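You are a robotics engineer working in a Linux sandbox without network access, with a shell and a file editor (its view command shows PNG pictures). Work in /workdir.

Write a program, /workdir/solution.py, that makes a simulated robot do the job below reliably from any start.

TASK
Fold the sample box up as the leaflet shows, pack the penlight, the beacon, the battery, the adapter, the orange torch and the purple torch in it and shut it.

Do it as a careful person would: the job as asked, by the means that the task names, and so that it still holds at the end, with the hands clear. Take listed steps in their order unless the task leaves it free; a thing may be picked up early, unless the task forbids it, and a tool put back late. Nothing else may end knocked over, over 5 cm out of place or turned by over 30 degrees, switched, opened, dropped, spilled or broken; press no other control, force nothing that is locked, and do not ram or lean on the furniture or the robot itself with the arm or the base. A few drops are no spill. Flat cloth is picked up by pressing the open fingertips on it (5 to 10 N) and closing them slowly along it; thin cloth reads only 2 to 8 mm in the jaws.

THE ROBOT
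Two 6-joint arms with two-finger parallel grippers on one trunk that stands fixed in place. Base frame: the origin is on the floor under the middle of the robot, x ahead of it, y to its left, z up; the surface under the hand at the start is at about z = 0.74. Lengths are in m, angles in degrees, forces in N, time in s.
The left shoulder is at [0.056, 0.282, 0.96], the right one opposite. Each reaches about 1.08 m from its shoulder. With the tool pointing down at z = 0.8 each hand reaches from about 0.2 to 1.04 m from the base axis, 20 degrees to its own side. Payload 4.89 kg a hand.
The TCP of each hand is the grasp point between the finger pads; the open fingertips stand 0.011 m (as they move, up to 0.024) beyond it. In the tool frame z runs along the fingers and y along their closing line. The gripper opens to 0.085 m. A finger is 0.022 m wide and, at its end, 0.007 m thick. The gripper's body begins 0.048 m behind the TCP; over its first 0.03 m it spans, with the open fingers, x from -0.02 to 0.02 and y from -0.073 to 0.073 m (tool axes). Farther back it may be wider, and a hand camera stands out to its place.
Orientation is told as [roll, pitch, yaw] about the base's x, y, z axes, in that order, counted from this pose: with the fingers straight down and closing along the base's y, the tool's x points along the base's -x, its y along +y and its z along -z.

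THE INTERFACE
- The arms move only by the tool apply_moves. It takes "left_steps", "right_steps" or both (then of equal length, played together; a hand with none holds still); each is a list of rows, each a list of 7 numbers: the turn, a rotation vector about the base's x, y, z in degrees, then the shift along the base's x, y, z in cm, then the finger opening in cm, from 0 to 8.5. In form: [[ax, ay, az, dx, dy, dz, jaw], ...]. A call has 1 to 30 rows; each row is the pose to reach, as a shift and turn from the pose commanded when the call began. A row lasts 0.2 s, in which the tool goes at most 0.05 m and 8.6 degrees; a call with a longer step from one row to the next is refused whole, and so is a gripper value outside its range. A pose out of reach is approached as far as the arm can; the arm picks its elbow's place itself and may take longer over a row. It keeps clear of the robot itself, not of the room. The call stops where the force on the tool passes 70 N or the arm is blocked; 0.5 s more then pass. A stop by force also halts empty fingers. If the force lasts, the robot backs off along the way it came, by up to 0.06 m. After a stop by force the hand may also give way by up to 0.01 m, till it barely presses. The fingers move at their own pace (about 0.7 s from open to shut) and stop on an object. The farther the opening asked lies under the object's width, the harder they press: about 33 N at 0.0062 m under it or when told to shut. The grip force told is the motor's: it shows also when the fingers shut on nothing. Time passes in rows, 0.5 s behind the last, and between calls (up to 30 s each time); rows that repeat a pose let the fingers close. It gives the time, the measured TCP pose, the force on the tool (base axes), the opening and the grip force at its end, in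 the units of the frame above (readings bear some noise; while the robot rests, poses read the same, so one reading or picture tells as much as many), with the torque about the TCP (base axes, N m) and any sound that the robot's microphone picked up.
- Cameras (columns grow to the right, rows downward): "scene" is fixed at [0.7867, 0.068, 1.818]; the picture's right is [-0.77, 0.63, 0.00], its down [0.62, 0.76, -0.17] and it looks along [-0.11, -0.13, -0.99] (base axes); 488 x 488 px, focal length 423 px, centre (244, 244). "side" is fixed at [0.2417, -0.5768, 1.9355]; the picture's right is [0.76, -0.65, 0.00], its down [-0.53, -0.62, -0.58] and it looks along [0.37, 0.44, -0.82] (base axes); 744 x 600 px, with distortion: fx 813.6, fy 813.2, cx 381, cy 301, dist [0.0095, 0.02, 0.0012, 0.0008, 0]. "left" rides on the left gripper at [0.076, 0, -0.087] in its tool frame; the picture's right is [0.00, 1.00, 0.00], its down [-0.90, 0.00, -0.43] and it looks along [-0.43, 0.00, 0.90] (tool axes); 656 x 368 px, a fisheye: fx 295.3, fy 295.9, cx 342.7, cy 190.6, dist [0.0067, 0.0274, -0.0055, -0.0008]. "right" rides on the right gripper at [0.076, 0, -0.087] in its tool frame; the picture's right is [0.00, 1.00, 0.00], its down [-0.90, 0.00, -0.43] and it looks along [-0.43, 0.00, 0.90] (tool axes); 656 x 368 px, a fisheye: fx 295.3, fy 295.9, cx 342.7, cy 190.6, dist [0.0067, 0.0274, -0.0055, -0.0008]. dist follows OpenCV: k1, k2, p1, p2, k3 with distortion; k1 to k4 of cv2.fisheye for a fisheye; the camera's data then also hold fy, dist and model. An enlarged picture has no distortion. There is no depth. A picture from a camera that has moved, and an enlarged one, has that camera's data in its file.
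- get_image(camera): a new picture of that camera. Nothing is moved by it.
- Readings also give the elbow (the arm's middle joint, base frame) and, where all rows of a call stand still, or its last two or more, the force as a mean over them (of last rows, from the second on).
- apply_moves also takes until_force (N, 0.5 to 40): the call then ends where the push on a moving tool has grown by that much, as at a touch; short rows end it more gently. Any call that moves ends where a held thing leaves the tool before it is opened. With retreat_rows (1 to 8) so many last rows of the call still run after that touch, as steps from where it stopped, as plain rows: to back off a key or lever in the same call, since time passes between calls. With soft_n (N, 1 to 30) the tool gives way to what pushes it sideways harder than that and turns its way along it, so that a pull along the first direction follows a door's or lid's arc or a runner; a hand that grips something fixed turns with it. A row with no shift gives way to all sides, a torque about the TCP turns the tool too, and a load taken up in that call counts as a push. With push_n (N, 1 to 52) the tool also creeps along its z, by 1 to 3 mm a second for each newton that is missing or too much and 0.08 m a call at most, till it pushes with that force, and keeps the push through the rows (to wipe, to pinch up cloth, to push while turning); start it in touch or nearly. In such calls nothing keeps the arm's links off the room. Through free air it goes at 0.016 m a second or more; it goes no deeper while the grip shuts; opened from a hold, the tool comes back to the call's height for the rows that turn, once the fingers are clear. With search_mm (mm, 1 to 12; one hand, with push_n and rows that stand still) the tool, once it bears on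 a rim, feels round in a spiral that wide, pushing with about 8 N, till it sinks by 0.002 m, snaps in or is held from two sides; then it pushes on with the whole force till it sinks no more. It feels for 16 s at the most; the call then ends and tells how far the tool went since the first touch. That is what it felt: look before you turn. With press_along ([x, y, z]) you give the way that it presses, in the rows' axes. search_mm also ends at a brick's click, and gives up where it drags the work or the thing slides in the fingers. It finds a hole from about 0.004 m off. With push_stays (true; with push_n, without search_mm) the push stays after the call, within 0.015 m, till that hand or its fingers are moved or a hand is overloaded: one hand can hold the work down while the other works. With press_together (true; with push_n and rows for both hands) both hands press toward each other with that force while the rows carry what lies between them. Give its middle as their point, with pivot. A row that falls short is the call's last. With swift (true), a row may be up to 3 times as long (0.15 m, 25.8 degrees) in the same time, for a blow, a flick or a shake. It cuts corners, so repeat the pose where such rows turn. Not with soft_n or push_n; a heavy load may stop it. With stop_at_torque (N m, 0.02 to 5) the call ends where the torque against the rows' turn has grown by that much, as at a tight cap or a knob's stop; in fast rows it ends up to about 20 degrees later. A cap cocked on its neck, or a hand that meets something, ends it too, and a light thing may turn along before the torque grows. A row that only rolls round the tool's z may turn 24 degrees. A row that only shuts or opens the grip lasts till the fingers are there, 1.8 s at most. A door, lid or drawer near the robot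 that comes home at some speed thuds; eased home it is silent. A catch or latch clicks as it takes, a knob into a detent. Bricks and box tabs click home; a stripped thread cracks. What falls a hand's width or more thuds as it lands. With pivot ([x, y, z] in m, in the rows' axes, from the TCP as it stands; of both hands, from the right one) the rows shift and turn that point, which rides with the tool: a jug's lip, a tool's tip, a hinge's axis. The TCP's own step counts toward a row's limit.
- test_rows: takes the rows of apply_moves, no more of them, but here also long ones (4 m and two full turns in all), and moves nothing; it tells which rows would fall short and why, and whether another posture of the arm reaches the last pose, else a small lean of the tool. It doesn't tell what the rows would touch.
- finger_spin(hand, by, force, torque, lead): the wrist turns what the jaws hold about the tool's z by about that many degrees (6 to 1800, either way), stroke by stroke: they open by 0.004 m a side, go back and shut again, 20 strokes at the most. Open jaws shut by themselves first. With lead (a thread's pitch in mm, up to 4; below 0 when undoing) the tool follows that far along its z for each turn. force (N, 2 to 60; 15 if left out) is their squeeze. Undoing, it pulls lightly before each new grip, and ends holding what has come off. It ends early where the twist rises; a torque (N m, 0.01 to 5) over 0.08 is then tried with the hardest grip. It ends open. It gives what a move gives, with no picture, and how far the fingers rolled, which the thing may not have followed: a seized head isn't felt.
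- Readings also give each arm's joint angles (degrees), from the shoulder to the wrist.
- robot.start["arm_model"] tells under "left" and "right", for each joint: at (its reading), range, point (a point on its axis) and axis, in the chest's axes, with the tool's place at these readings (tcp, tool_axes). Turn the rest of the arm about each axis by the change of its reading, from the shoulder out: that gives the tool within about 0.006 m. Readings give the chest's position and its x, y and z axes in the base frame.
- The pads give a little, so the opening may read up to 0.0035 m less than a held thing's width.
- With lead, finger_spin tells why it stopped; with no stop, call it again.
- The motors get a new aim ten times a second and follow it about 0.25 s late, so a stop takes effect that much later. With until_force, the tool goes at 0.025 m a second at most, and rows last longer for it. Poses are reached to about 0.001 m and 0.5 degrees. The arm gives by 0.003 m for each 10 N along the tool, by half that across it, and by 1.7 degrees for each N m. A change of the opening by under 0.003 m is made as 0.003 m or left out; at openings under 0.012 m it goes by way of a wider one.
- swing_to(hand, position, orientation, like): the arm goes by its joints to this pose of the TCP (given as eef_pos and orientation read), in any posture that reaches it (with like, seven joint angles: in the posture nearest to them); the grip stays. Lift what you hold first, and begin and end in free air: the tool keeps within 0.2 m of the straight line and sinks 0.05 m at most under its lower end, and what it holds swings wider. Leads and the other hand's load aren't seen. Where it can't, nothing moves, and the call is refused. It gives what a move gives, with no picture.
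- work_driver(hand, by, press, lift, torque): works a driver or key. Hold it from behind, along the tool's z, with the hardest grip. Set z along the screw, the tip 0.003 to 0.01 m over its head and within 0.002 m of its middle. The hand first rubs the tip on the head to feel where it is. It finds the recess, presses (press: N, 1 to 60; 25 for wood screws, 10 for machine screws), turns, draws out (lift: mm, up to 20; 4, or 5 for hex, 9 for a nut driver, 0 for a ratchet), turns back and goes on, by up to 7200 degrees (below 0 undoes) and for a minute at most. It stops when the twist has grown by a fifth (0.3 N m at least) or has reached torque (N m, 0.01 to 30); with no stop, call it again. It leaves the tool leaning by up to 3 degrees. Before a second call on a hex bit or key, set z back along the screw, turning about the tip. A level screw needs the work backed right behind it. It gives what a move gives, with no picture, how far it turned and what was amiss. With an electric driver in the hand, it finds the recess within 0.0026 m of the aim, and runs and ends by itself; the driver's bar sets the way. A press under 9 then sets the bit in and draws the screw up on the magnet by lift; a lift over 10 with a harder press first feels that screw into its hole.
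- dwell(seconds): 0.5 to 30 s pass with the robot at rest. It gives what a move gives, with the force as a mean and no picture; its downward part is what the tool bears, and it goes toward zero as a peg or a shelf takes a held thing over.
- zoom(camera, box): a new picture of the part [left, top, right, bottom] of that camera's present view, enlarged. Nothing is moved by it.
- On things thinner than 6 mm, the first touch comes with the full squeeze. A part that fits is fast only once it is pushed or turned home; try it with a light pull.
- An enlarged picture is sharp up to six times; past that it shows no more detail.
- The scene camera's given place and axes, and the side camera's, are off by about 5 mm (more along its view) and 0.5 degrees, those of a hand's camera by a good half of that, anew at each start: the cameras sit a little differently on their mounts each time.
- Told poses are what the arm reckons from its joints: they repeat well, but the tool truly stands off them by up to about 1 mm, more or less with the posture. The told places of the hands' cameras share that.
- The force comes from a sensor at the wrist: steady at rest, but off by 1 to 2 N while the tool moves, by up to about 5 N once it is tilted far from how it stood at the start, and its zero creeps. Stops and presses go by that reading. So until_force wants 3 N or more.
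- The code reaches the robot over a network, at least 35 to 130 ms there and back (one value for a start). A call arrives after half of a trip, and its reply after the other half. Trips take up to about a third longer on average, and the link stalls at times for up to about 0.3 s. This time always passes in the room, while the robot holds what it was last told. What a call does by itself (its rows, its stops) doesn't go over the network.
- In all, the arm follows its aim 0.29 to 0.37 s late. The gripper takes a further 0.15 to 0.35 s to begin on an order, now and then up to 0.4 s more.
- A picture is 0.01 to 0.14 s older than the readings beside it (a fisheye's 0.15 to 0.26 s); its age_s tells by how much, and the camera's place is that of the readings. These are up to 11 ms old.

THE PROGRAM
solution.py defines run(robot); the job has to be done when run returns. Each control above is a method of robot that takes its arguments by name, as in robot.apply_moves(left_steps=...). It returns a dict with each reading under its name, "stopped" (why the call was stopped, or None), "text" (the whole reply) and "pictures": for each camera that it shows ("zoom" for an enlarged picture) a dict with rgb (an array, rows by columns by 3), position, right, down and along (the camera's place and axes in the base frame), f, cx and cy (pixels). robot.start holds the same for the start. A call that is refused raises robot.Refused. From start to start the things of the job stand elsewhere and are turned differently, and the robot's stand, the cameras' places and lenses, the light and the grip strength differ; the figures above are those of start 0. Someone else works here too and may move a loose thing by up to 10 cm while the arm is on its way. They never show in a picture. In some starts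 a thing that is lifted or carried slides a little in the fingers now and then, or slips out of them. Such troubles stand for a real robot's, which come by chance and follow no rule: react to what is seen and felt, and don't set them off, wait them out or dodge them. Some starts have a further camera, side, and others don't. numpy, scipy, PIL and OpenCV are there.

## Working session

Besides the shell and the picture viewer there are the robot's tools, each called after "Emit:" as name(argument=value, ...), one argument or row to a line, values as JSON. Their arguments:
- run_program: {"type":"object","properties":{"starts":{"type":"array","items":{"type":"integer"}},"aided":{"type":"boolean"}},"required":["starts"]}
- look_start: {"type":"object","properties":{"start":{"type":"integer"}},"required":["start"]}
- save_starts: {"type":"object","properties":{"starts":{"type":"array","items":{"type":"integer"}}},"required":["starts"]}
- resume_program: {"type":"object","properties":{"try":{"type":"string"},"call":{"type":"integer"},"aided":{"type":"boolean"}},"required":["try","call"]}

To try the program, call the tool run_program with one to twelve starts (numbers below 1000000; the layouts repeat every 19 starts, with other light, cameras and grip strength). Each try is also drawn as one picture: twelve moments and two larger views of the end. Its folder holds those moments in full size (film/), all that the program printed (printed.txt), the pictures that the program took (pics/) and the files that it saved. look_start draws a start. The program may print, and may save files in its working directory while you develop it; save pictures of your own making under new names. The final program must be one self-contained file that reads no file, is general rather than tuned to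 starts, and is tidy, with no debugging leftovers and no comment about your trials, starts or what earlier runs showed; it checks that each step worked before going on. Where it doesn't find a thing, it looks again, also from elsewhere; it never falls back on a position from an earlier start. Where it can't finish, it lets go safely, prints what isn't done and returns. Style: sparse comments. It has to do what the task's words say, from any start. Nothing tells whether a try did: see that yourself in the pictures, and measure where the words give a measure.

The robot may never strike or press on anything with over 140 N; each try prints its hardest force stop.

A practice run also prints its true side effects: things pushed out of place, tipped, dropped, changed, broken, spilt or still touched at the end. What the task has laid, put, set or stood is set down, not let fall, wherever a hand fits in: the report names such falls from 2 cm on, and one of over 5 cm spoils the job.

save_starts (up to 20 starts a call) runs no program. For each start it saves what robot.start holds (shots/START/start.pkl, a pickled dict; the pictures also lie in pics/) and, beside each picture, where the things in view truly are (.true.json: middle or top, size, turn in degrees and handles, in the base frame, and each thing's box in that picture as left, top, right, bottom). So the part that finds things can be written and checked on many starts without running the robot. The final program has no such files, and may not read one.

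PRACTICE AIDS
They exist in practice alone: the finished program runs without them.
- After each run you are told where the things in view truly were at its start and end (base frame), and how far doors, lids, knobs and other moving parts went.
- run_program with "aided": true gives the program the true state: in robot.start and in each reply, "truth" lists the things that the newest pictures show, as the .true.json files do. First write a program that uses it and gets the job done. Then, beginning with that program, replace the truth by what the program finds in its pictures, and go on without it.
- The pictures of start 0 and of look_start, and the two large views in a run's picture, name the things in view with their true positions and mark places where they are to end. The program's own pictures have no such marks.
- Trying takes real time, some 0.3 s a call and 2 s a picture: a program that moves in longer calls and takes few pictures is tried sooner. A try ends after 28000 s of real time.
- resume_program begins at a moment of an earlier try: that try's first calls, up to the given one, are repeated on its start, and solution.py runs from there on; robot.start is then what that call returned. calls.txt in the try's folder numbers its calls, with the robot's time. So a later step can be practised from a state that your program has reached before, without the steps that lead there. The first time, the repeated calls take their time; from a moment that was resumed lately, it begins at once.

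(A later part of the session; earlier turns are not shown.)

```bash
cd /workdir/dev; cat e_bench.py; cat g_fold.py; cat h_run.py
```

```text
MAP_CORNER, MAP_SHAPE, MAP_CELL = vec(0.3, -0.8), (225, 375), 0.004
SIDES, WINGS = ('near side', 'far side'), ('near wing', 'far wing')
LID_UP = {'back': 46, 'lid': 1, 'flap': 46, 'near wing': 93, 'far wing': 93}


class Bench:
    """The two arms, and what is known of the box, the items and the bare table."""

    def __init__(self, robot):
        self.robot, self.arms = robot, [Arm(robot, side) for side in HANDS]
        self.box, self.items, self.bare = None, {}, np.zeros(MAP_SHAPE, bool)

    @property
    def front(self):
        return self.arms[self.box.handed > 0]

    @property
    def back(self):
        return self.arms[self.box.handed < 0]

    def other(self, arm):
        return self.arms[arm is self.arms[0]]

    def at(self, point, tool, jaw=0):
        return tip_pose(self.box.world(point), tool, jaw)

    def offset(self, pose, by):
        return pose._replace(position=pose.position + self.box.axes @ by)

    def expect(self, folds):
        self.box = self.box.with_folds(folds)

    def travel(self, arm, goal, load=0):
        """Go up, across and down, over the box and on the robot's side of the leaflet."""
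        start, obstacles = arm.aim, self.box.surface()
        corners = np.array([start.position, start.position, goal.position, goal.position])[:, :2]
        if np.linalg.norm(corners[3] - corners[0]) > 0.1:
            corners[1:3, 0] = np.minimum(corners[1:3, 0], self.box.pose[0] + 0.1)
        run = np.r_[0, np.cumsum(np.linalg.norm(np.diff(corners, axis=0), axis=1) + 1e-6)]
        count = int(max(run[-1] / 0.035, turn_between(start, goal) / 8)) + 1
        path = [start] + [blend(start, goal, (k + 1) / count) for k in range(count)]
        for k, pose in enumerate(path[1:], 1):
            pose.position[:2] = [np.interp(run[-1] * k / count, run, corners[:, i]) for i in (0, 1)]
        heights = [max(pose.position[2] + max(overlap(pose, obstacles, 0.025, load) + 0.015, 0), TABLE + 0.075)
                   for pose in path]
        path = [raised(pose, height - pose.position[2]) for pose, height in zip(path, maximum_filter1d(heights, 3))]
        arm.move(*map(arm.reachable, path), goal)

    def hover(self, arm, point, yaw=0):
        self.travel(arm, arm.reachable(self.at(point, self.box.tool(yaw))))

    def park(self, arm):
        point = (-0.02, -0.30, 0.18) if arm is self.front else (-0.02, 0.40, 0.24)
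        if np.linalg.norm(self.box.local(arm.tip) - point) > 0.04:
            self.hover(arm, point)

    def note(self, views):
        """Map the bare table and keep the best sighting of each item in these views."""
        seen = [sight_items(view) for view in views]
        for name in KINDS:
            sightings = [sighting for found in seen for sighting in found[name]]
            if sightings:
                self.items[name] = min(sightings, key=lambda sighting: sighting.doubt + 0.004 * sighting.slant)
        for view in views:
            self.bare |= view.plan(view.table, MAP_CORNER, MAP_SHAPE, MAP_CELL, 0) > 0.5

    def locate(self, *arms, unknown=()):
        """Fit the box to new views; the unknown creases may be at any angle. Gives the views."""
        for _ in range(3):
            views, box = [arm.look() for arm in arms], self.box
            for name in unknown:
                box = min((box.with_folds({name: angle}) for angle in (box.folds[name], *range(0, 101, 10))),
                          key=lambda guess: sum(view.mismatch(guess) for view in views))
            loose = [name for name, angle in box.folds.items() if angle not in (0, 90) or name in unknown]
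            box = (fit_box(views, box, loose)
                   or fit_box(views, search_box(views, box.folds, box.pose[2] + np.arange(-45, 46, 3)), loose))
            if box:
                self.box = box
                return views
            for arm in arms:
                arm.move(arm.reachable(raised(arm.aim, 0.05)))
        raise Failed('the box is not to be seen')

    def hold(self, arm, y, force):
        """Pin the box to the table at y, leaning away from the other hand, which checks the place."""
        way, helper = (-1 if arm is self.front else 1), self.other(arm)
        for _ in range(3):
            tool = self.box.tool(-90 * way, lean_y=26 * way)
            self.travel(arm, self.at((0, y, 0.018), tool, 0.03))
            touched = arm.touch(self.at((0, y, -0.004), tool, 0.03))
            arm.press(force if touched else 2, -UP, push_stays=True)
            self.hover(helper, (0.02, y - 0.13 * way, 0.14))
            self.locate(helper)
            if np.linalg.norm(self.box.local(arm.tip) - (0, y, 0.005)) < 0.009:
                return
            self.let_go(arm)
        raise Failed('the box could not be held down')

    def let_go(self, arm):
        arm.withdraw(raised(arm.aim, 0.07), step=0.02)


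def find_blank(bench):
    """Find the blank, then view it from several sides to learn how the cameras sit."""
    views = [View(bench.robot.start['pictures'][arm.side], arm.camera) for arm in bench.arms]
    for x, y in ((0.6, 0.3), (0.72, 0.2), (0.5, 0.2), (0.6, 0.4)):
        bench.box = fit_box(views, search_box(views, {}, range(-180, 180, 3)), calibrate=True)
        if bench.box:
            for arm in bench.arms:
                bench.park(arm)
                views.append(arm.look())
            for arm, point, yaw in ((bench.front, (0.02, -0.02, 0.14), 0), (bench.front, (0, -0.12, 0.15), 90),
                                    (bench.back, (0, 0.27, 0.15), -90), (bench.back, (0.02, 0.18, 0.14), 0)):
                bench.hover(arm, point, yaw)
                views.append(arm.look())
            bench.box = fit_box(views, bench.box, calibrate=True)
        if bench.box:
            return bench.note(views)
        for arm in bench.arms:
            arm.move(Pose(vec(x, y * arm.outward, TABLE + 0.3), FINGERS_DOWN, 0))
        views = [arm.look() for arm in bench.arms]
    raise Failed('the blank is not to be seen')


def ray(out, degrees):
    c, s = cos_sin(degrees)
    return vec(*out, 0) * c + UP * s


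class Edge:
    """A flat panel's free edge, worked on with the side of the shut fingertips."""

    def __init__(self, bench, arm, name, length, yaw=0):
        _, crease, self.out, _ = PANELS[name]
        self.bench, self.arm, self.length = bench, arm, length
        self.crease, self.tool = vec(*crease, CARD / 2), bench.box.tool(yaw)

    def at(self, out, up, y=0):
        """The fingers' inner corner this far out from the crease and above it."""
        return self.bench.at(self.crease + vec(*self.out, 0) * (out + PAD) + (0, y, up), self.tool)

    def polar(self):
        spoke = self.bench.box.local(self.arm.tip) - self.crease
        out = spoke[:2] @ self.out - PAD
        return np.hypot(out, spoke[2]), np.degrees(np.arctan2(spoke[2], out))

    def peel(self, y, force):
        """Press the edge towards its crease, so that friction lifts it; gives where the edge was felt."""
        arm, axes = self.arm, self.bench.box.axes
        for gap in (0.004, 0.008):
            self.bench.travel(arm, self.at(self.length + gap, 0.008, y))
            if not arm.touch(self.at(self.length + gap, -0.005, y), 3, step=0.002):
                arm.move(self.at(self.length + gap, -0.001, y))
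            if arm.tip[2] < TABLE + 0.002:
                break
        arm.press(force, axes @ -ray(self.out, 0))
        felt, angle = radius, _ = self.polar()
        for goal in (14, 33, 50):
            turns = np.linspace(angle, goal, int(np.radians(abs(goal - angle)) * radius / 0.004) + 2)[1:]
            arc = [self.bench.offset(arm.aim, (ray(self.out, a) - ray(self.out, angle)) * radius) for a in turns]
            arm.press(force, axes @ -ray(self.out, (angle + goal) / 2), *arc)
            radius, angle = self.polar()
            if radius < 0.8 * self.length:
                break
        return felt

    def against(self, angle, y):
        """The fingers against the panel's outer face when it stands at this angle."""
        c, s = cos_sin(angle)
        if angle <= 90:
            return self.at(self.length * c + CARD / 2 * s, min(0.68 * self.length, self.length * s - 0.012), y)
        up = min(0.68 * self.length, 0.8 * self.length * s - CARD / 2 * c)
        return self.at((up + CARD / 2 * c) * c / s + CARD / 2 * s, up, y)

    def fold(self, peel_y, push_y, top, seconds, flat):
        """Lift the panel if it lies flat, then push it over to top; it springs back about half way."""
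        arm, outside = self.arm, self.length + 0.007
        if flat:
            self.peel(peel_y, 21)
            arm.withdraw(self.at(outside + 0.002, 0.7 * self.length, peel_y), self.at(outside, 0.012, push_y),
                         self.at(outside - 0.002, 0.004, push_y), step=0.012)
        else:
            self.bench.travel(arm, self.at(outside, 0.004, push_y))
        arm.move(*(self.against(angle, push_y) for angle in (*range(28, top, 9), top)), step=0.008, rest=1)
        if seconds:
            arm.wait(seconds)
        clear = self.at(self.length * cos_sin(0.45 * top)[0], 0.68 * self.length, push_y)
        arm.move(*(self.against(angle, push_y) for angle in range(top - 10, 90, -15)), clear, step=0.012)
        arm.withdraw(raised(clear, 0.04), step=0.03)


def fold_panels(bench, arm, plans, lookout):
    """Fold each panel till it is seen to rest at its least angle or more."""
    due = list(plans)
    for attempt in range(4):
        for name in due:
            length, yaw, peel_y, push_y, top, seconds, least = plans[name]
            flat = bench.box.folds.get(name, 0) < 15
            Edge(bench, arm, name, length, yaw).fold(peel_y, push_y, top + 3 * attempt * (not flat), seconds, flat)
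            bench.expect({name: least + 6})
            if name in SIDES:
                bench.expect({name.replace('side', ear): -32 for ear in ('front ear', 'back ear')})
        bench.hover(arm, *lookout)
        bench.locate(arm, unknown=due)
        due = [name for name in due if bench.box.folds[name] < plans[name][-1]]
        if not due:
            return
    raise Failed(' and '.join(due) + ' would not stay folded')


def fold_sides(bench):
    bench.hold(bench.back, 0.008, 50)
    plans = {name: (WALL, 0, -0.005, -0.062, 167, 10, 89) for name in SIDES}
    fold_panels(bench, bench.front, plans, ((0, -0.1, 0.13), 90))


def fold_ear(bench, arm, name, top, seconds):
    side, crease, out, _ = PANELS[name]
    across, tool = PANELS[side][2], bench.box.tool()
    upright, inward = ray(across, bench.box.folds[side]), ray(across, bench.box.folds[side] + 90)
    hinge = vec(SIDE_X * across[0], crease[1], CARD / 2) + upright * 0.02

    def against(angle, gap=0):
        c, s = cos_sin(angle)
        normal = (vec(*out, 0) * s - inward * c) * (1, 1, 0)
        normal /= np.linalg.norm(normal)
        standoff = CARD / 2 + gap + abs(normal) @ (PAD, 0.008, 0)
        return bench.at(hinge + (vec(*out, 0) * c + inward * s) * 0.038 + normal * standoff, tool)

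    first = min(bench.box.folds[name], 0.5 * top)
    bench.travel(arm, against(first, 0.014))
    arm.move(*map(against, np.linspace(first, top, 14)), step=0.012, rest=1)
    arm.wait(seconds)
    arm.move(*map(against, np.linspace(top, 70, 6)), step=0.015)
    arm.move(raised(arm.aim, 0.05))
    bench.expect({name: 0.59 * top})


def fold_ears(bench):
    for holder, ear, top, seconds in ((bench.back, 'front ear', 135, 8), (bench.front, 'back ear', 160, 10)):
        arm = bench.other(holder)
        if holder is bench.front:
            bench.let_go(arm)
            bench.park(arm)
            bench.hold(holder, -0.02, 25)
        due = ['near ' + ear, 'far ' + ear]
        for _ in range(3):
            for name in due:
                fold_ear(bench, arm, name, top, seconds)
            bench.hover(arm, (0.03, PANELS[due[0]][1][1] * 1.3, 0.13))
            bench.locate(arm)
            due = [name for name in due if bench.box.folds[name] < 55]
            if not due:
                break
        else:
            raise Failed(' and '.join(due) + ' would not stay folded')
    bench.let_go(bench.front)
    bench.park(bench.front)


def roll_front_wall(bench):
    """Raise the front wall, roll the inner wall over the ears and press its tabs into the slots."""
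    arm = bench.front
    bench.hold(bench.back, 0.037, 45)
    edge = Edge(bench, arm, 'front', -FRONT_EDGE - WALL_Y, 90)
    upright, leaning = bench.box.tool(90), bench.box.tool(90, lean_y=9)

    def path(tool, *points):
        return [bench.at((0, y / 1000, z / 1000), tool) for y, z in points]

    for attempt in range(3):
        arm.clicks = 0
        edge.peel(0, 8)
        arm.withdraw(*path(upright, (-207, 55), (-212, 30), (-210, 6)), step=0.01)
        arm.move(*path(upright, (-201, 14), (-181, 30), (-156, 40), (-131, 42), (-104, 42)), step=0.008)
        arm.move(*path(upright, (-103, 56), (-96, 66), (-86, 70)), step=0.004)
        arm.move(*path(upright, (-78, 68), (-72, 63), (-65, 55), (-59, 47), (-54, 38), (-53, 30), (-55, 22)),
                 *path(leaning, (-49, 12), (-49, 6.5), (-66, 6.5)), step=0.004)
        arm.move(*path(leaning, (-80.6 - attempt, 6.5)), step=0.002, rest=2)
        arm.move(*path(leaning, (-60, 10), (-60, 70)), *path(upright, (-88, 70), (-88, 60)), step=0.012)
        arm.move(*path(upright, (-88, 44 - attempt)), step=0.002, rest=3)
        arm.withdraw(*path(upright, (-88, 90)))
        if arm.clicks >= 2:
            break
    else:
        raise Failed('the tabs did not click into their slots')
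    bench.expect({name: 90 for name in (*SIDES, 'near front ear', 'far front ear', 'front', 'top', 'inner')})
    bench.let_go(bench.back)
    bench.park(bench.back)


def crease_lid(bench):
    """Crease the wings and the flap while the table backs the lid. The flap's spring will hold it shut."""
    bench.hold(bench.front, 0.2, 50)
    plans = {name: (FLAP, 0, 0.215, 0.275, 158, 10, 87) for name in WINGS[::-1]}
    plans['flap'] = (FLAP, -90, 0, 0, 92, 0, 38)
    fold_panels(bench, bench.back, plans, ((0, 0.34, 0.13), -90))
    bench.let_go(bench.front)


def behind_lid(bench, angle):
    """The fingers against the lid's outside; the angle is that of the back wall and the lid together."""
    lean, reach = np.interp(angle, (100, 160), (35, 12)), np.interp(angle, (100, 140), (0.148, 0.065))
    finger, across = ray((0, 1), 90 - lean), ray((0, 1), -lean)
    lid, normal = ray((0, 1), angle), ray((0, 1), angle - 90)
    hinge = vec(0, WALL_Y, CARD / 2) + WALL * ray((0, 1), min(angle, 90))
    if angle < 90 - lean:
        point = hinge + LID * lid - (LID - reach) * finger + (PAD + CARD / 2) * across
    else:
        point = hinge + reach * lid + normal * (CARD / 2 + PAD * abs(across @ normal))
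    return bench.at(point, bench.box.tool(-90, lean_y=lean))


def raise_lid(bench):
    """Lift the lid by its flap, then push it upright from behind, which creases the back wall."""
    arm = bench.back
    bench.hold(bench.front, -0.03, 25)

    def at_flap(angle, jaw=0):
        point = vec(0, WALL_Y, CARD / 2) + (WALL + LID) * ray((0, 1), angle) + 0.019 * ray((0, 1), angle + 62)
        return bench.at(point, bench.box.tool(lean_y=20 - 0.9 * angle), jaw)

    def backed_off(pose):
        return pose._replace(position=pose.position - pose.rotation[:, 2] * 0.05)

    for _ in range(3):
        if bench.box.folds.get('back', 0) < 15:
            bench.travel(arm, backed_off(at_flap(0, 0.036)))
            arm.move(at_flap(0, 0.036))
            arm.move(at_flap(0), rest=4)
            arm.move(*map(at_flap, (*range(5, 61, 5), *range(55, 29, -5))), step=0.02)
            arm.set_jaw(0.05)
            arm.move(backed_off(arm.aim))
            arm.move(bench.offset(arm.aim._replace(jaw=0), (0, 0.08, 0)),
                     bench.offset(behind_lid(bench, 15), (0, 0.085, 0.08)))
        else:
            bench.travel(arm, bench.offset(behind_lid(bench, 15), (0, 0.085, 0.08)))
        arm.move(bench.offset(behind_lid(bench, 15), (0, 0.06, 0.005)))
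        arm.move(*(behind_lid(bench, angle) for angle in range(15, 101, 5)), step=0.02)
        arm.wait(5)
        arm.move(*(behind_lid(bench, angle) for angle in range(95, 39, -5)), step=0.02)
        arm.move(bench.offset(arm.aim, (0, 0.05, 0)))
        bench.expect(LID_UP)
        bench.park(arm)
        bench.locate(arm, unknown=['back'])
        if bench.box.folds['back'] > 35:
            return bench.let_go(bench.front)
    raise Failed('the back wall would not stay up')


def tuck_flap(bench):
    """Lower the lid with one hand while the other steadies the box and turns the flap in."""
    front, back = bench.front, bench.back

    def corner(y, z, lean, side):
        """The front hand leaning outwards with its outer (-1) or inner (1) corner at y, z."""
        c, s = cos_sin(lean)
        return bench.at((0, y - side * PAD * c, z - side * PAD * s), bench.box.tool(90, lean_y=-lean))

    def lower(*angles, step):
        back.move(*(behind_lid(bench, angle) for angle in angles), step=step)

    bench.travel(front, corner(-0.088, 0.062, 40, -1))
    if not front.touch(corner(-0.088, 0.045, 40, -1)):
        raise Failed('the front wall is not where it was seen')
    front.press(15, -UP, push_stays=True)
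    bench.travel(back, bench.offset(behind_lid(bench, 40), (0, 0.05, 0)))
    lower(*range(40, 151, 5), 153, step=0.02)
    front.withdraw(corner(-0.088, 0.062, 40, -1), corner(-0.14, 0.07, 40, -1), corner(-0.135, 0.075, 0, 1))
    lower(158, 162, 165, step=0.008)
    hinge = vec(0, WALL_Y, CARD / 2 + WALL) + LID * ray((0, 1), 162)
    sweep = [hinge + FLAP * ray((0, -1), -angle) - (0, CARD / 2, 0.012) for angle in range(20, 71, 10)]
    front.move(*(corner(y, max(z, 0.059), lean, 1) for (_, y, z), lean in zip(sweep, (0, 0, 0, 4, 8, 12))),
               corner(-0.0786, 0.059, 16, 1), step=0.006)
    lower(170, 176, step=0.002)
    front.move(corner(-0.1, 0.062, 16, 1), corner(-0.13, 0.09, 16, 1), step=0.015)
    lower(180, step=0.002)
    front.move(corner(-0.13, 0.11, 16, 1), corner(-0.076, 0.1, 16, -1), corner(-0.076, 0.075, 16, -1), step=0.02)
    front.move(corner(-0.076, RIM - 0.005, 16, -1), step=0.002, rest=2)
    back.withdraw(raised(back.aim, 0.06))
    front.withdraw(raised(front.aim, 0.06))


def shut(bench):
    for _ in range(3):
        bench.hover(bench.front, (0, -0.1, 0.15), 90)
        bench.locate(bench.front)
        tuck_flap(bench)
        bench.expect({name: 90 for name in PANELS if name != 'base'})
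        for arm in bench.arms:
            bench.park(arm)
        bench.locate(*bench.arms, unknown=['lid', 'back'])
        if abs(bench.box.folds['lid'] + bench.box.folds['back'] - 180) < 5:
            return
    raise Failed('the lid would not stay shut')


STEPS = (
    ('finding the blank', find_blank), ('making room', make_room), ('folding up the sides', fold_sides),
    ('folding in the ears', fold_ears), ('rolling the front wall', roll_front_wall),
    ('creasing the wings and the flap', crease_lid), ('raising the back wall and the lid', raise_lid),
    ('packing', pack), ('shutting the box', shut),
)


def give_up(bench):
    for arm in bench.arms:
        try:
            arm.sync()
            arm.move(arm.reachable(raised(arm.aim, 0.1)), step=0.02)
        except (Failed, bench.robot.Refused) as error:
            print(error)


def run(robot):
    bench = Bench(robot)
    for index, (_, step) in enumerate(STEPS):
        try:
            step(bench)
        except (Failed, robot.Refused) as error:
            give_up(bench)
            print(f'Stopped: {error}. Not done:', '; '.join(title for title, _ in STEPS[index:]))
            return
    print('The box is folded, packed and shut.')
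```

```bash
cd /workdir/dev; cat f_carry.py; cat c_items.py; cat z_dbg.py; cat build.py; cat lg.py
```

```text
def grasp_pose(bench, name, sighting, box=None):
    """The arm that takes an item, and its open hand round it with the camera turned outwards."""
    kind, centre, axis = KINDS[name], sighting.centre, sighting.axis
    point = vec(*centre + axis * TORCH_HEAD * ('torch' in name), TABLE + 0.025)
    arm = max(bench.arms, key=lambda arm: arm.spare_reach(Pose(point, FINGERS_DOWN, 0)))
    own = np.degrees(np.arctan2(axis[1], axis[0]))
    yaws = np.arange(-90, 91, 15) if name == 'beacon' else [(own + 90 + 25 * arm.outward) % 180 - 90 - 25 * arm.outward]
    obstacles, poses = (box or bench.box).surface(), []
    for yaw in sorted(yaws, key=abs):
        pose = arm.reachable(Pose(point, turn(UP, yaw) @ FINGERS_DOWN, kind.width + 0.024))
        lowest = min(hand_points(pose._replace(jaw=jaw), 0)[:, 2].min() for jaw in (pose.jaw, kind.width))
        poses.append(raised(pose, TABLE + 0.0035 - lowest))
    return arm, next((pose for pose in poses if overlap(pose, obstacles, 0.03) < 0), poses[0])


def find_item(bench, name):
    """Look until the item has been seen well from close above."""
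    lookouts = [(arm, x, y * arm.outward) for x in (0.56, 0.74) for y in (0.4, 0.1) for arm in bench.arms]
    decoys = []
    for _ in range(16):
        known = bench.items.pop(name, None)
        if known:
            arm, pose = grasp_pose(bench, name, known)
            pose = Pose(vec(*known.centre, TABLE + 0.15), pose.rotation, pose.jaw)
            pose = raised(pose, max(overlap(pose, bench.box.surface(), 0.025) + 0.015, 0))
        elif lookouts:
            arm, x, y = lookouts.pop(0)
            pose = Pose(vec(x, y, TABLE + 0.3), FINGERS_DOWN, 0.085)
        else:
            break
        bench.park(bench.other(arm))
        bench.travel(arm, arm.reachable(pose))
        sightings = [sighting for sighting in sight_items(arm.look())[name]
                     if all(np.linalg.norm(sighting.centre - decoy) > 0.02 for decoy in decoys)]
        if not sightings:
            continue
        best = min(sightings, key=lambda sighting: sighting.doubt)
        close = known and np.linalg.norm(best.centre - known.centre) < 0.025
        if close and best.doubt > 0.005:
            decoys.append(best.centre)
            continue
        bench.items[name] = best
        if close:
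            return best
    raise Failed(f'the {name} is not to be seen')


def holds(arm, name):
    return abs(arm.opening - KINDS[name].width) < 0.007


def pick_up(bench, name):
    """Gives the arm that holds the item and its pose at the grasp."""
    for _ in range(4):
        arm, pose = grasp_pose(bench, name, find_item(bench, name))
        bench.park(bench.other(arm))
        bench.travel(arm, arm.reachable(raised(pose, 0.03)))
        if not arm.touch(pose, 6):
            arm.set_jaw(0)
            if holds(arm, name):
                return arm, pose
            arm.set_jaw(pose.jaw)
        arm.withdraw(arm.reachable(raised(arm.aim, 0.05)))
    raise Failed(f'the {name} could not be picked up')


def set_down(arm, name, pose):
    """Lower the held item till it bears and let it go; False if it was lost on the way."""
    if not holds(arm, name):
        return False
    arm.touch(raised(pose, -0.001), 4)
    arm.set_jaw(arm.opening + 0.009)
    arm.withdraw(arm.reachable(raised(arm.aim, 0.06)), step=0.025)
    return True


def carried(grasp, start, end, degrees):
    """The hand's pose once it has taken an item's centre from start to end and turned it."""
    spin = turn(UP, degrees)
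    return Pose((*end, 0) + spin @ (grasp.position - (*start, 0)), spin @ grasp.rotation, 0)


def relocate(bench, name, place, degrees):
    arm, grasp = pick_up(bench, name)
    goal = carried(grasp, bench.items[name].centre, place.centre, degrees)
    bench.travel(arm, raised(goal, 0.02), KINDS[name].patch[0] / 2)
    if set_down(arm, name, goal):
        bench.items[name] = place


def put_in_box(bench, name):
    kind = KINDS[name]
    arm, grasp = pick_up(bench, name)
    ahead = (vec(*bench.items[name].centre, 0) - grasp.position) @ grasp.rotation[:, 0]

    def slot():
        x, y, yaw = kind.slot
        tool = bench.box.tool(yaw if arm is bench.front else -yaw)
        return Pose(bench.box.world((x, y, grasp.position[2] - TABLE + CARD)) - tool[:, 0] * ahead, tool, 0)

    bench.travel(arm, arm.reachable(raised(slot(), 0.08)), kind.patch[0] / 2)
    bench.locate(arm)
    bench.travel(arm, raised(slot(), 0.03), kind.patch[0] / 2)
    set_down(arm, name, slot())


def unpacked(bench):
    """The items that aren't seen lying in the box."""
    missing = list(KINDS)
    bench.park(bench.back)
    for x, y in ((0.03, 0), (0.05, -0.04), (0, 0.02)):
        bench.hover(bench.front, (x, y, 0.16))
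        seen = sight_items(bench.locate(bench.front)[0])
        missing = [name for name in missing if not any(
            max(abs(bench.box.local((*sighting.centre, TABLE)))) < 0.08 for sighting in seen[name])]
        if not missing:
            break
    return missing


def pack(bench):
    missing = list(KINDS)
    for _ in range(4):
        for name in missing:
            put_in_box(bench, name)
        missing = unpacked(bench)
        if not missing:
            return
    raise Failed('not in the box: ' + ', '.join(missing))


def in_reach(bench, box, margin):
    spots = ((bench.front, 0.152, -0.005, 0.06), (bench.front, 0.135, -0.12, 0.07), (bench.back, 0.135, 0.11, 0.07),
             (bench.back, 0.138, 0.215, 0.06), (bench.back, 0.01, -0.053, 0.09), (bench.back, 0.047, -0.016, 0.09))
    return all(arm.spare_reach(tip_pose(box.world(spot), box.tool())) > margin for arm, *spot in spots)


def plan_slide(bench):
    """The least shift that brings all work on the blank into reach and keeps its base on the table."""
    if in_reach(bench, bench.box, 0.006):
        return np.zeros(2)
    edge = MAP_CORNER[0] + MAP_CELL * np.argmax(bench.bare.sum(1) > 50)
    footing = [(-SIDE_X, -WALL_Y, 0), (-SIDE_X, WALL_Y, 0), (-0.03, 0.25, 0)]
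    for shift in sorted(np.mgrid[-0.2:0.001:0.01, -0.2:0.201:0.01].reshape(2, -1).T, key=np.linalg.norm):
        box = bench.box.shifted(shift)
        if box.world(footing)[:, 0].min() > edge + 0.005 and in_reach(bench, box, 0.016):
            return shift
    raise Failed('the blank lies out of reach')


def to_cells(points):
    return np.round((np.asarray(points)[..., :2] - MAP_CORNER) / MAP_CELL).astype(np.int32)


def room_map(free):
    return cv2.distanceTransform(free.astype(np.uint8), cv2.DIST_L2, 5) * MAP_CELL


def room_to_work(box, shift):
    """A map of the distance from where the blank will slide and where fingers will stand beside it."""
    spots = [(-0.008, 0.008, -0.225, -0.19), (-0.008, 0.008, 0.35, 0.385)]
    spots += [(s * a, s * b, c, d) for s in (-1, 1) for a, b, c, d in ((0.13, 0.165, -0.07, 0.003),
                                                                       (0.12, 0.152, 0.207, 0.283))]
    shapes = [box.shifted(shift).world([(a, c, 0), (b, c, 0), (b, d, 0), (a, d, 0)]) for a, b, c, d in spots]
    for share in np.linspace(0, 1, 8) if shift.any() else ():
        shapes += [box.shifted(shift * share).folded()[face] for face in FACES[::2]]
    free = np.ones(MAP_SHAPE, np.uint8)
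    for shape in shapes:
        cv2.fillPoly(free, [to_cells(shape)[:, ::-1].copy()], 0)
    return room_map(free)


def spine(name, sighting):
    """Map cells along the item's length, as an index."""
    length = KINDS[name].patch[0] + 0.03 * (name == 'adapter') - KINDS[name].patch[1]
    cells = to_cells(sighting.centre + np.linspace(-0.5, 0.5, 9)[:, None] * length * sighting.axis)
    return tuple(np.clip(cells, 0, np.subtract(MAP_SHAPE, 1)).T)


def well_placed(bench, name, sighting, shift, room, margin):
    """Out of the way of the folding, and to be picked up with an upright hand once the lid is up."""
    if room[spine(name, sighting)].min() < KINDS[name].patch[1] / 2 + margin:
        return False
    box = bench.box.shifted(shift).with_folds(LID_UP)
    _, pose = grasp_pose(bench, name, sighting, box)
    return pose.rotation[2, 2] < -0.997 and overlap(pose, box.surface(), margin + 0.01) < 0


def free_place(bench, name, shift, room):
    """A place for the item on the bare table, near to where it lies and with room all round."""
    bare, now = bench.bare.astype(np.uint8), bench.items[name]
    cv2.polylines(bare, [np.c_[spine(name, now)[::-1]]], False, 1, 13)
    for other in bench.items.keys() - {name}:
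        bare[spine(other, bench.items[other])] = 0
    space, (arm, grasp), options = room_map(bare), grasp_pose(bench, name, now), []
    for degrees in (0, -45, 45, -90, 90):
        axis = turn(UP, degrees)[:2, :2] @ now.axis
        for spot in np.argwhere(np.minimum(space, room)[::3, ::3] > 0.025) * 3 * MAP_CELL + MAP_CORNER:
            place = now._replace(centre=spot, axis=axis)
            clearance = space[spine(name, place)].min()
            if clearance > KINDS[name].patch[1] / 2 + 0.02:
                cost = np.linalg.norm(spot - now.centre) + abs(degrees) / 900 - 8 * min(clearance, 0.055)
                options.append((cost, degrees, place))
    for _, degrees, place in sorted(options, key=lambda option: option[0]):
        goal = carried(grasp, now.centre, place.centre, degrees)
        if (arm.spare_reach(goal) > 0.02 and abs(attitude(goal)[2]) < 2.2
                and well_placed(bench, name, place, shift, room, 0.018)):
            return place, degrees
    raise Failed(f'there is no room for the {name}')


def slide_blank(bench, shift):
    arm, tool = bench.front, bench.box.tool()
    bench.park(bench.back)
    bench.travel(arm, arm.reachable(bench.at((0, 0.05, 0.018), tool, 0.05)))
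    arm.touch(raised(arm.aim, -0.022))
    arm.press(20, -UP)
    goal = arm.aim._replace(position=arm.aim.position + (*shift * 1.1, 0))
    arm.press(20, -UP, goal, step=0.006)
    bench.let_go(arm)
    bench.box = bench.box.shifted(shift)


def make_room(bench):
    """Slide the blank into reach, and move the items that would be in the way or out of reach."""
    for _ in range(12):
        shift = plan_slide(bench)
        room = room_to_work(bench.box, shift)
        awkward = [name for name, sighting in bench.items.items()
                   if not well_placed(bench, name, sighting, shift, room, 0.008)]
        if awkward:
            relocate(bench, awkward[0], *free_place(bench, awkward[0], shift, room))
        elif shift.any():
            slide_blank(bench, shift)
        else:
            return
        for arm in bench.arms:
            bench.park(arm)
        bench.note(bench.locate(*bench.arms))
    raise Failed('there is no room to fold the blank')


# patch: length and width of the coloured part; width: in the jaws; slot: x, y and tool yaw in the box
Kind = namedtuple('Kind', 'patch height width slot')
KINDS = {
    'penlight': Kind((0.115, 0.019), 0.018, 0.019, (0.0, 0.064, 0)),
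    'beacon': Kind((0.042, 0.042), 0.026, 0.044, (0.010, -0.053, 90)),
    'battery': Kind((0.046, 0.026), 0.017, 0.026, (0.047, -0.016, 0)),
    'adapter': Kind((0.044, 0.034), 0.022, 0.034, (-0.034, -0.020, 0)),
    'orange torch': Kind((0.063, 0.032), 0.026, 0.025, (-0.037, 0.025, 0)),
    'purple torch': Kind((0.063, 0.032), 0.026, 0.025, (0.037, 0.025, 0)),
}
TORCH_HEAD = 0.02
# axis points to the narrower end; doubt is how far the patch's size is off, slant allowed for
Sighting = namedtuple('Sighting', 'centre axis slant doubt')


def disc(cells):
    return cv2.getStructuringElement(cv2.MORPH_ELLIPSE, (2 * cells + 1, 2 * cells + 1))


def item_masks(colour):
    warm, green, light = cv2.split(colour)
    masks = {
        'penlight': (warm < -0.45) & (abs(green) < 0.14) & (light < 0.15),
        'beacon': (warm > 0.6) & (green < -0.22),
        'orange torch': (warm > 0.95) & (green > -0.12) & (green < 0.2),
        'purple torch': (abs(warm + 0.1) < 0.3) & (green < -0.19),
        'battery': (abs(warm) < 0.35) & (green > 0.15),
        'adapter': (abs(warm - 0.16) < 0.09) & (abs(green) < 0.07) & (light > 0.1),
    }
    masks = {name: (mask & (light > -1.5)).astype(np.uint8) for name, mask in masks.items()}
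    white = cv2.morphologyEx(masks['adapter'], cv2.MORPH_OPEN, disc(1))
    levers = cv2.dilate(masks['orange torch'] | masks['purple torch'], disc(5))
    label = cv2.morphologyEx(masks['battery'] & (1 - levers), cv2.MORPH_CLOSE, disc(4))
    label = cv2.morphologyEx(label, cv2.MORPH_OPEN, disc(3))
    _, parts = cv2.connectedComponents(white)
    cap = np.isin(parts, parts[cv2.dilate(label, disc(2)) & white > 0]) & cv2.dilate(label, disc(9))
    masks['battery'], masks['adapter'] = label | cap, white & (1 - cap)
    return masks


def measure_patch(kind, cells, eye, height):
    """A patch of colour, given as places on a level plane at that height, taken for an item."""
    drop = eye[2] - TABLE - height
    cells = cells + (eye[:2] - cells) * (kind.height / 2 - height) / drop
    centre, size, angle = cv2.minAreaRect(cells.astype(np.float32) * 1000)
    centre, size = np.divide(centre, 1000), np.divide(size, 1000) + 0.001
    axis = vec(*cos_sin(angle + 90 * (size[1] > size[0])))
    if (cells.mean(0) - centre) @ axis > 0:
        axis = -axis
    slant = np.linalg.norm(centre - eye[:2]) / drop
    excess = np.sort(size)[::-1] - kind.patch
    doubt = max(-excess.min(), excess.max() - kind.height * slant, 0)
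    measure_patch.sizes[slant] = np.sort(size)[::-1] #DBG
    return Sighting(centre, axis, slant, doubt)
measure_patch.sizes = {} #DBG


def sight_items(view):
    """name -> the patches in this view that have the item's colour and about its size."""
    cell, height = 0.0015, 0.013
    reach = min(0.5, 1.3 * (view.position[2] - TABLE))
    corner, shape = view.position[:2] - reach, (int(2 * reach / cell),) * 2
    colour = view.plan(view.colour + (0, 0, 9), corner, shape, cell, height) - np.float32((0, 0, 9))
    unseen = cv2.dilate((colour[..., 2] < -8).astype(np.uint8), disc(2))
    found = {name: [] for name in KINDS}
    for name, mask in item_masks(colour).items():
        mask = cv2.morphologyEx(cv2.morphologyEx(mask, cv2.MORPH_CLOSE, disc(3)), cv2.MORPH_OPEN, disc(2))
        for contour in cv2.findContours(mask, cv2.RETR_EXTERNAL, cv2.CHAIN_APPROX_NONE)[0]:
            if len(contour) < 30:
                continue
            cells = np.argwhere(cv2.fillPoly(np.zeros_like(mask), [contour], 1))
            sighting = measure_patch(KINDS[name], cells * cell + corner, view.position, height)
            if sighting.doubt < 0.012 and sighting.slant < 1.2 and not unseen[tuple(cells.T)].any():
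                found[name].append(sighting)
    return found


# ---------------- development hooks ----------------
import base64, pickle, time, traceback
np.set_printoptions(precision=1, suppress=True, linewidth=220)
class _R:
    def __init__(s, r): s._r, s.calls, s.T, s.fresh, s.t = r, BASE_CALLS, {}, set(), 0; s._note(r.start)
    def _note(s, r):
        s.t = r.get('time', s.t)
        if r.get('truth'): s.fresh = set()
        for t in r.get('truth') or []:
            n = t['name'].replace('sample box ', '')
            if n == 'torch' and n in s.fresh and s.T[n]['centre'] != t['centre']: n = 'torch2'
            s.T[n] = t; s.fresh.add(n)
    def __getattr__(s, n):
        f = getattr(s._r, n)
        if n in ('start', 'Refused'): return f
        def g(**k):
            s.calls += 1; r = f(**k); s._note(r)
            st = r.get('stopped')
            if st and 'as was asked' not in st: P('STOP', st[:150])
            for l in r.get('text', '').split('\n'):
                if 'heard' in l or 'short' in l: P(l[:150])
            return r
        return g
_B = [None, 0, ('side',)]
FINE = (4, 8)
def P(*a, lvl=0):
    line = f'[{_B[0].robot.calls} {_B[0].robot.t:.0f}s] ' + ' '.join(map(str, a))
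    with open('log.txt', 'a') as f: f.write(line + '\n')
def _short(n): return ''.join(w[0] for w in n.split()) if ' ' in n else n
def _true_folds(b):
    r = b.robot; near, far = ('left', 'right')[::b.box.handed]
    m = lambda n: n.replace(near, 'near').replace(far, 'far').replace('lid wing', 'wing').replace('lid flap', 'flap').replace('wall top', 'top').replace(' wall', '')
    return {m(n): r.T[n]['now'] for n in r.fresh if 'now' in r.T[n]}
def _wrap(owner, name, after):
    f = owner[name] if isinstance(owner, dict) else getattr(owner, name)
    def g(*a, **k):
        out = f(*a, **k); after(out, *a, **k); return out
    owner.__setitem__(name, g) if isinstance(owner, dict) else setattr(owner, name, g)
def _located(out, b, *a, **k):
    r = b.robot; t = _true_folds(b); e = ''
    if 'sample box' in r.fresh: e = f"err {(b.box.pose[:2] - r.T['sample box']['centre'][:2]) @ b.box.axes[:2, :2] * 1e3}"
    P('locate', b.box.pose * (1e3, 1e3, 1), e, 'm%d c%d' % fit_box.info[:2], *[f"{_short(n)}={b.box.folds.get(n, 0):.0f}/{t.get(n, np.nan):.0f}" for n in PANELS if b.box.folds.get(n, 0) not in (0, 90) or abs(t.get(n, b.box.folds.get(n, 0)) - b.box.folds.get(n, 0)) > 2])
_wrap(Bench, 'locate', _located)
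_wrap(globals(), 'fit_box', lambda out, *a, **k: setattr(fit_box, 'info', fit_box.info) or (out is None and P('nofit', *fit_box.info[:3])))
def _moved(out, arm, rows, **how):
    b = _B[0]
    if b.box is not None and (VERBOSE or np.linalg.norm(arm.force) > 12 and 'push_n' not in how):
        P('  mv', arm.side[0], len(rows), 'tip', b.box.local(arm.tip) * 1e3, 'f', arm.force @ b.box.axes, 'j%.0f' % (arm.opening * 1e3), *how, lvl=1)
_wrap(Arm, 'send', _moved)
_send = Arm.send
def _fine(arm, rows, **how):
    b = _B[0]
    if VERBOSE < 2 or how or _B[1] not in FINE or np.linalg.norm(rows[0].position - rows[min(1, len(rows) - 1)].position) > 0.0085: return _send(arm, rows, **how)
    for i in range(0, len(rows), 4):
        st = _send(arm, rows[i:i + 4])
        b.robot.get_image(camera='side' if 'side' in _B[2] else 'scene'); t = _true_folds(b)
        P('     ', *[f'{_short(n)}={v:.0f}' for n, v in sorted(t.items()) if abs(v) > 1])
        if st: return st
Arm.send = _fine
_wrap(Edge, 'peel', lambda out, e, *a: P('peel edge %.1f end %.1f/%.0f' % ((out - e.length) * 1e3, (e.polar()[0] - e.length) * 1e3, e.polar()[1])))
def _found(out, b, name):
    r = b.robot; ts = [r.T[n] for n in r.fresh if n.rstrip('2') == name.split()[-1]]
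    e = min(((out.centre - t['centre'][:2]) * 1e3 for t in ts), key=np.linalg.norm) if ts else ''
    P('found', name, out.centre * 1e3, 'err', e, 'size', measure_patch.sizes[out.slant] * 1e3, 'slant %.2f doubt %.1f' % (out.slant, out.doubt * 1e3))
_wrap(globals(), 'find_item', _found)
_wrap(globals(), 'pick_up', lambda out, b, n: P('picked', n, out[0].side, 'w%.1f' % (out[0].opening * 1e3)))
_wrap(globals(), 'set_down', lambda out, arm, n, pose: P('set', n, out, 'dz %.1f' % ((arm.position[2] - pose.position[2] - .06) * 1e3), 'w%.1f' % (arm.opening * 1e3)))
_wrap(globals(), 'relocate', lambda out, b, n, place, d: P('relocated', n, place.centre * 1e3, d))
_wrap(globals(), 'slide_blank', lambda out, b, s: P('slid', s * 1e3))
def _unpacked(out, b):
    r = b.robot; P('unpacked', out, *[f"{n[:3]}{b.box.local(r.T[n]['centre']) * 1e3}" for n in sorted(r.fresh) if n.rstrip('2') in ('penlight', 'beacon', 'battery', 'adapter', 'torch')])
_wrap(globals(), 'unpacked', _unpacked)
def _save(b, i):
    st = dict(i=i, calls=b.robot.calls, box=(tuple(b.box.pose), b.box.folds) if b.box else None, items={k: tuple(v) for k, v in b.items.items()}, bare=np.packbits(b.bare),
              arms=[(tuple(a.aim), a.camera.table, a.camera.mount) for a in b.arms])
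    pickle.dump(st, open(f'state{i}.pkl', 'wb'))
def _load(b):
    st = pickle.loads(base64.b64decode(STATE)); b.box = Box(*st['box'][0], st['box'][1]); b.items = {k: Sighting(*v) for k, v in st['items'].items()}
    b.bare = np.unpackbits(st['bare'])[:b.bare.size].reshape(MAP_SHAPE) > 0
    for a, (aim, table, mount) in zip(b.arms, st['arms']): a.aim = Pose(*aim); a.camera.table = table; a.camera.mount = mount
    return st['i']
def run(robot):
    robot = _R(robot); b = _B[0] = Bench(robot); first = _load(b) if STATE else 0
    for i, (title, step) in enumerate(STEPS[:LAST + 1]):
        if i < first: continue
        _save(b, i); P('==', i, title); _B[1] = i
        try: step(b)
        except (Failed, robot.Refused) as error:
            P('FAILED', error, [f'{f.name}:{f.lineno}' for f in traceback.extract_tb(error.__traceback__)][1:]); print('FAILED', title, error); give_up(b); return
        if i == 0: _located(None, b); P('mounts', [np.r_[a.camera.mount[:3] * 1e3, np.degrees(a.camera.mount[3:])] for a in b.arms], 'items', list(b.items))
    _save(b, LAST + 1); P('done'); print('done')
# build.py final | build.py dev [last=8] [verbose=0] [run step]
import sys, glob, base64, pickle, py_compile
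a = sys.argv[1:] + [None] * 5
src = ''.join(open(f'/workdir/dev/{f}.py').read() for f in ('a_geo', 'b_vis', 'c_items', 'd_arm', 'e_bench', 'f_carry', 'g_fold', 'h_run'))
if a[0] == 'final':
    src = ''.join(l for l in src.splitlines(True) if '#DBG' not in l)
else:
    state, calls = '', 0
    if a[3]:
        d = sorted(glob.glob(f'/workdir/runs/{a[3]}*'))[0]; raw = open(f'{d}/state{a[4]}.pkl', 'rb').read(); state = base64.b64encode(raw).decode(); calls = pickle.loads(raw)['calls']
        print('resume', d.split('/')[-1], calls)
    src += f'\nLAST, VERBOSE, BASE_CALLS, STATE = {int(a[1] or 8)}, {int(a[2] or 0)}, {calls}, {state!r}\n' + open('/workdir/dev/z_dbg.py').read()
open('/workdir/solution.py', 'w').write(src); py_compile.compile('/workdir/solution.py', doraise=True); print(len(src.splitlines()), 'lines')
import sys, glob, os, re
run = max(glob.glob('/workdir/runs/*'), key=os.path.getmtime) if sys.argv[1] == 'last' else glob.glob(f'/workdir/runs/{sys.argv[1]}*')[0]
fine = sys.argv[2] if len(sys.argv) > 2 else ''
step = ''; out = []
for l in open(run + '/log.txt'):
    l = re.sub(r' +', ' ', l.rstrip()).replace('[ ', '[')
    if ' == ' in l: step = l.split(' == ')[1][0]
    if 'held thing' in l and step not in '17': continue
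    detail = ' mv ' in l or re.match(r'\[\d+ \d+s\]( \w+=-?\d+)*$', l)
    if detail and step not in fine: continue
    if detail and ' mv ' not in l: out[-1] += l[l.index(']') + 1:]; continue
    out.append(l.replace(' mv ', ' ').replace('push_n press_along', 'push').replace(' j0', '')[:230])
print('\n'.join(out))
```

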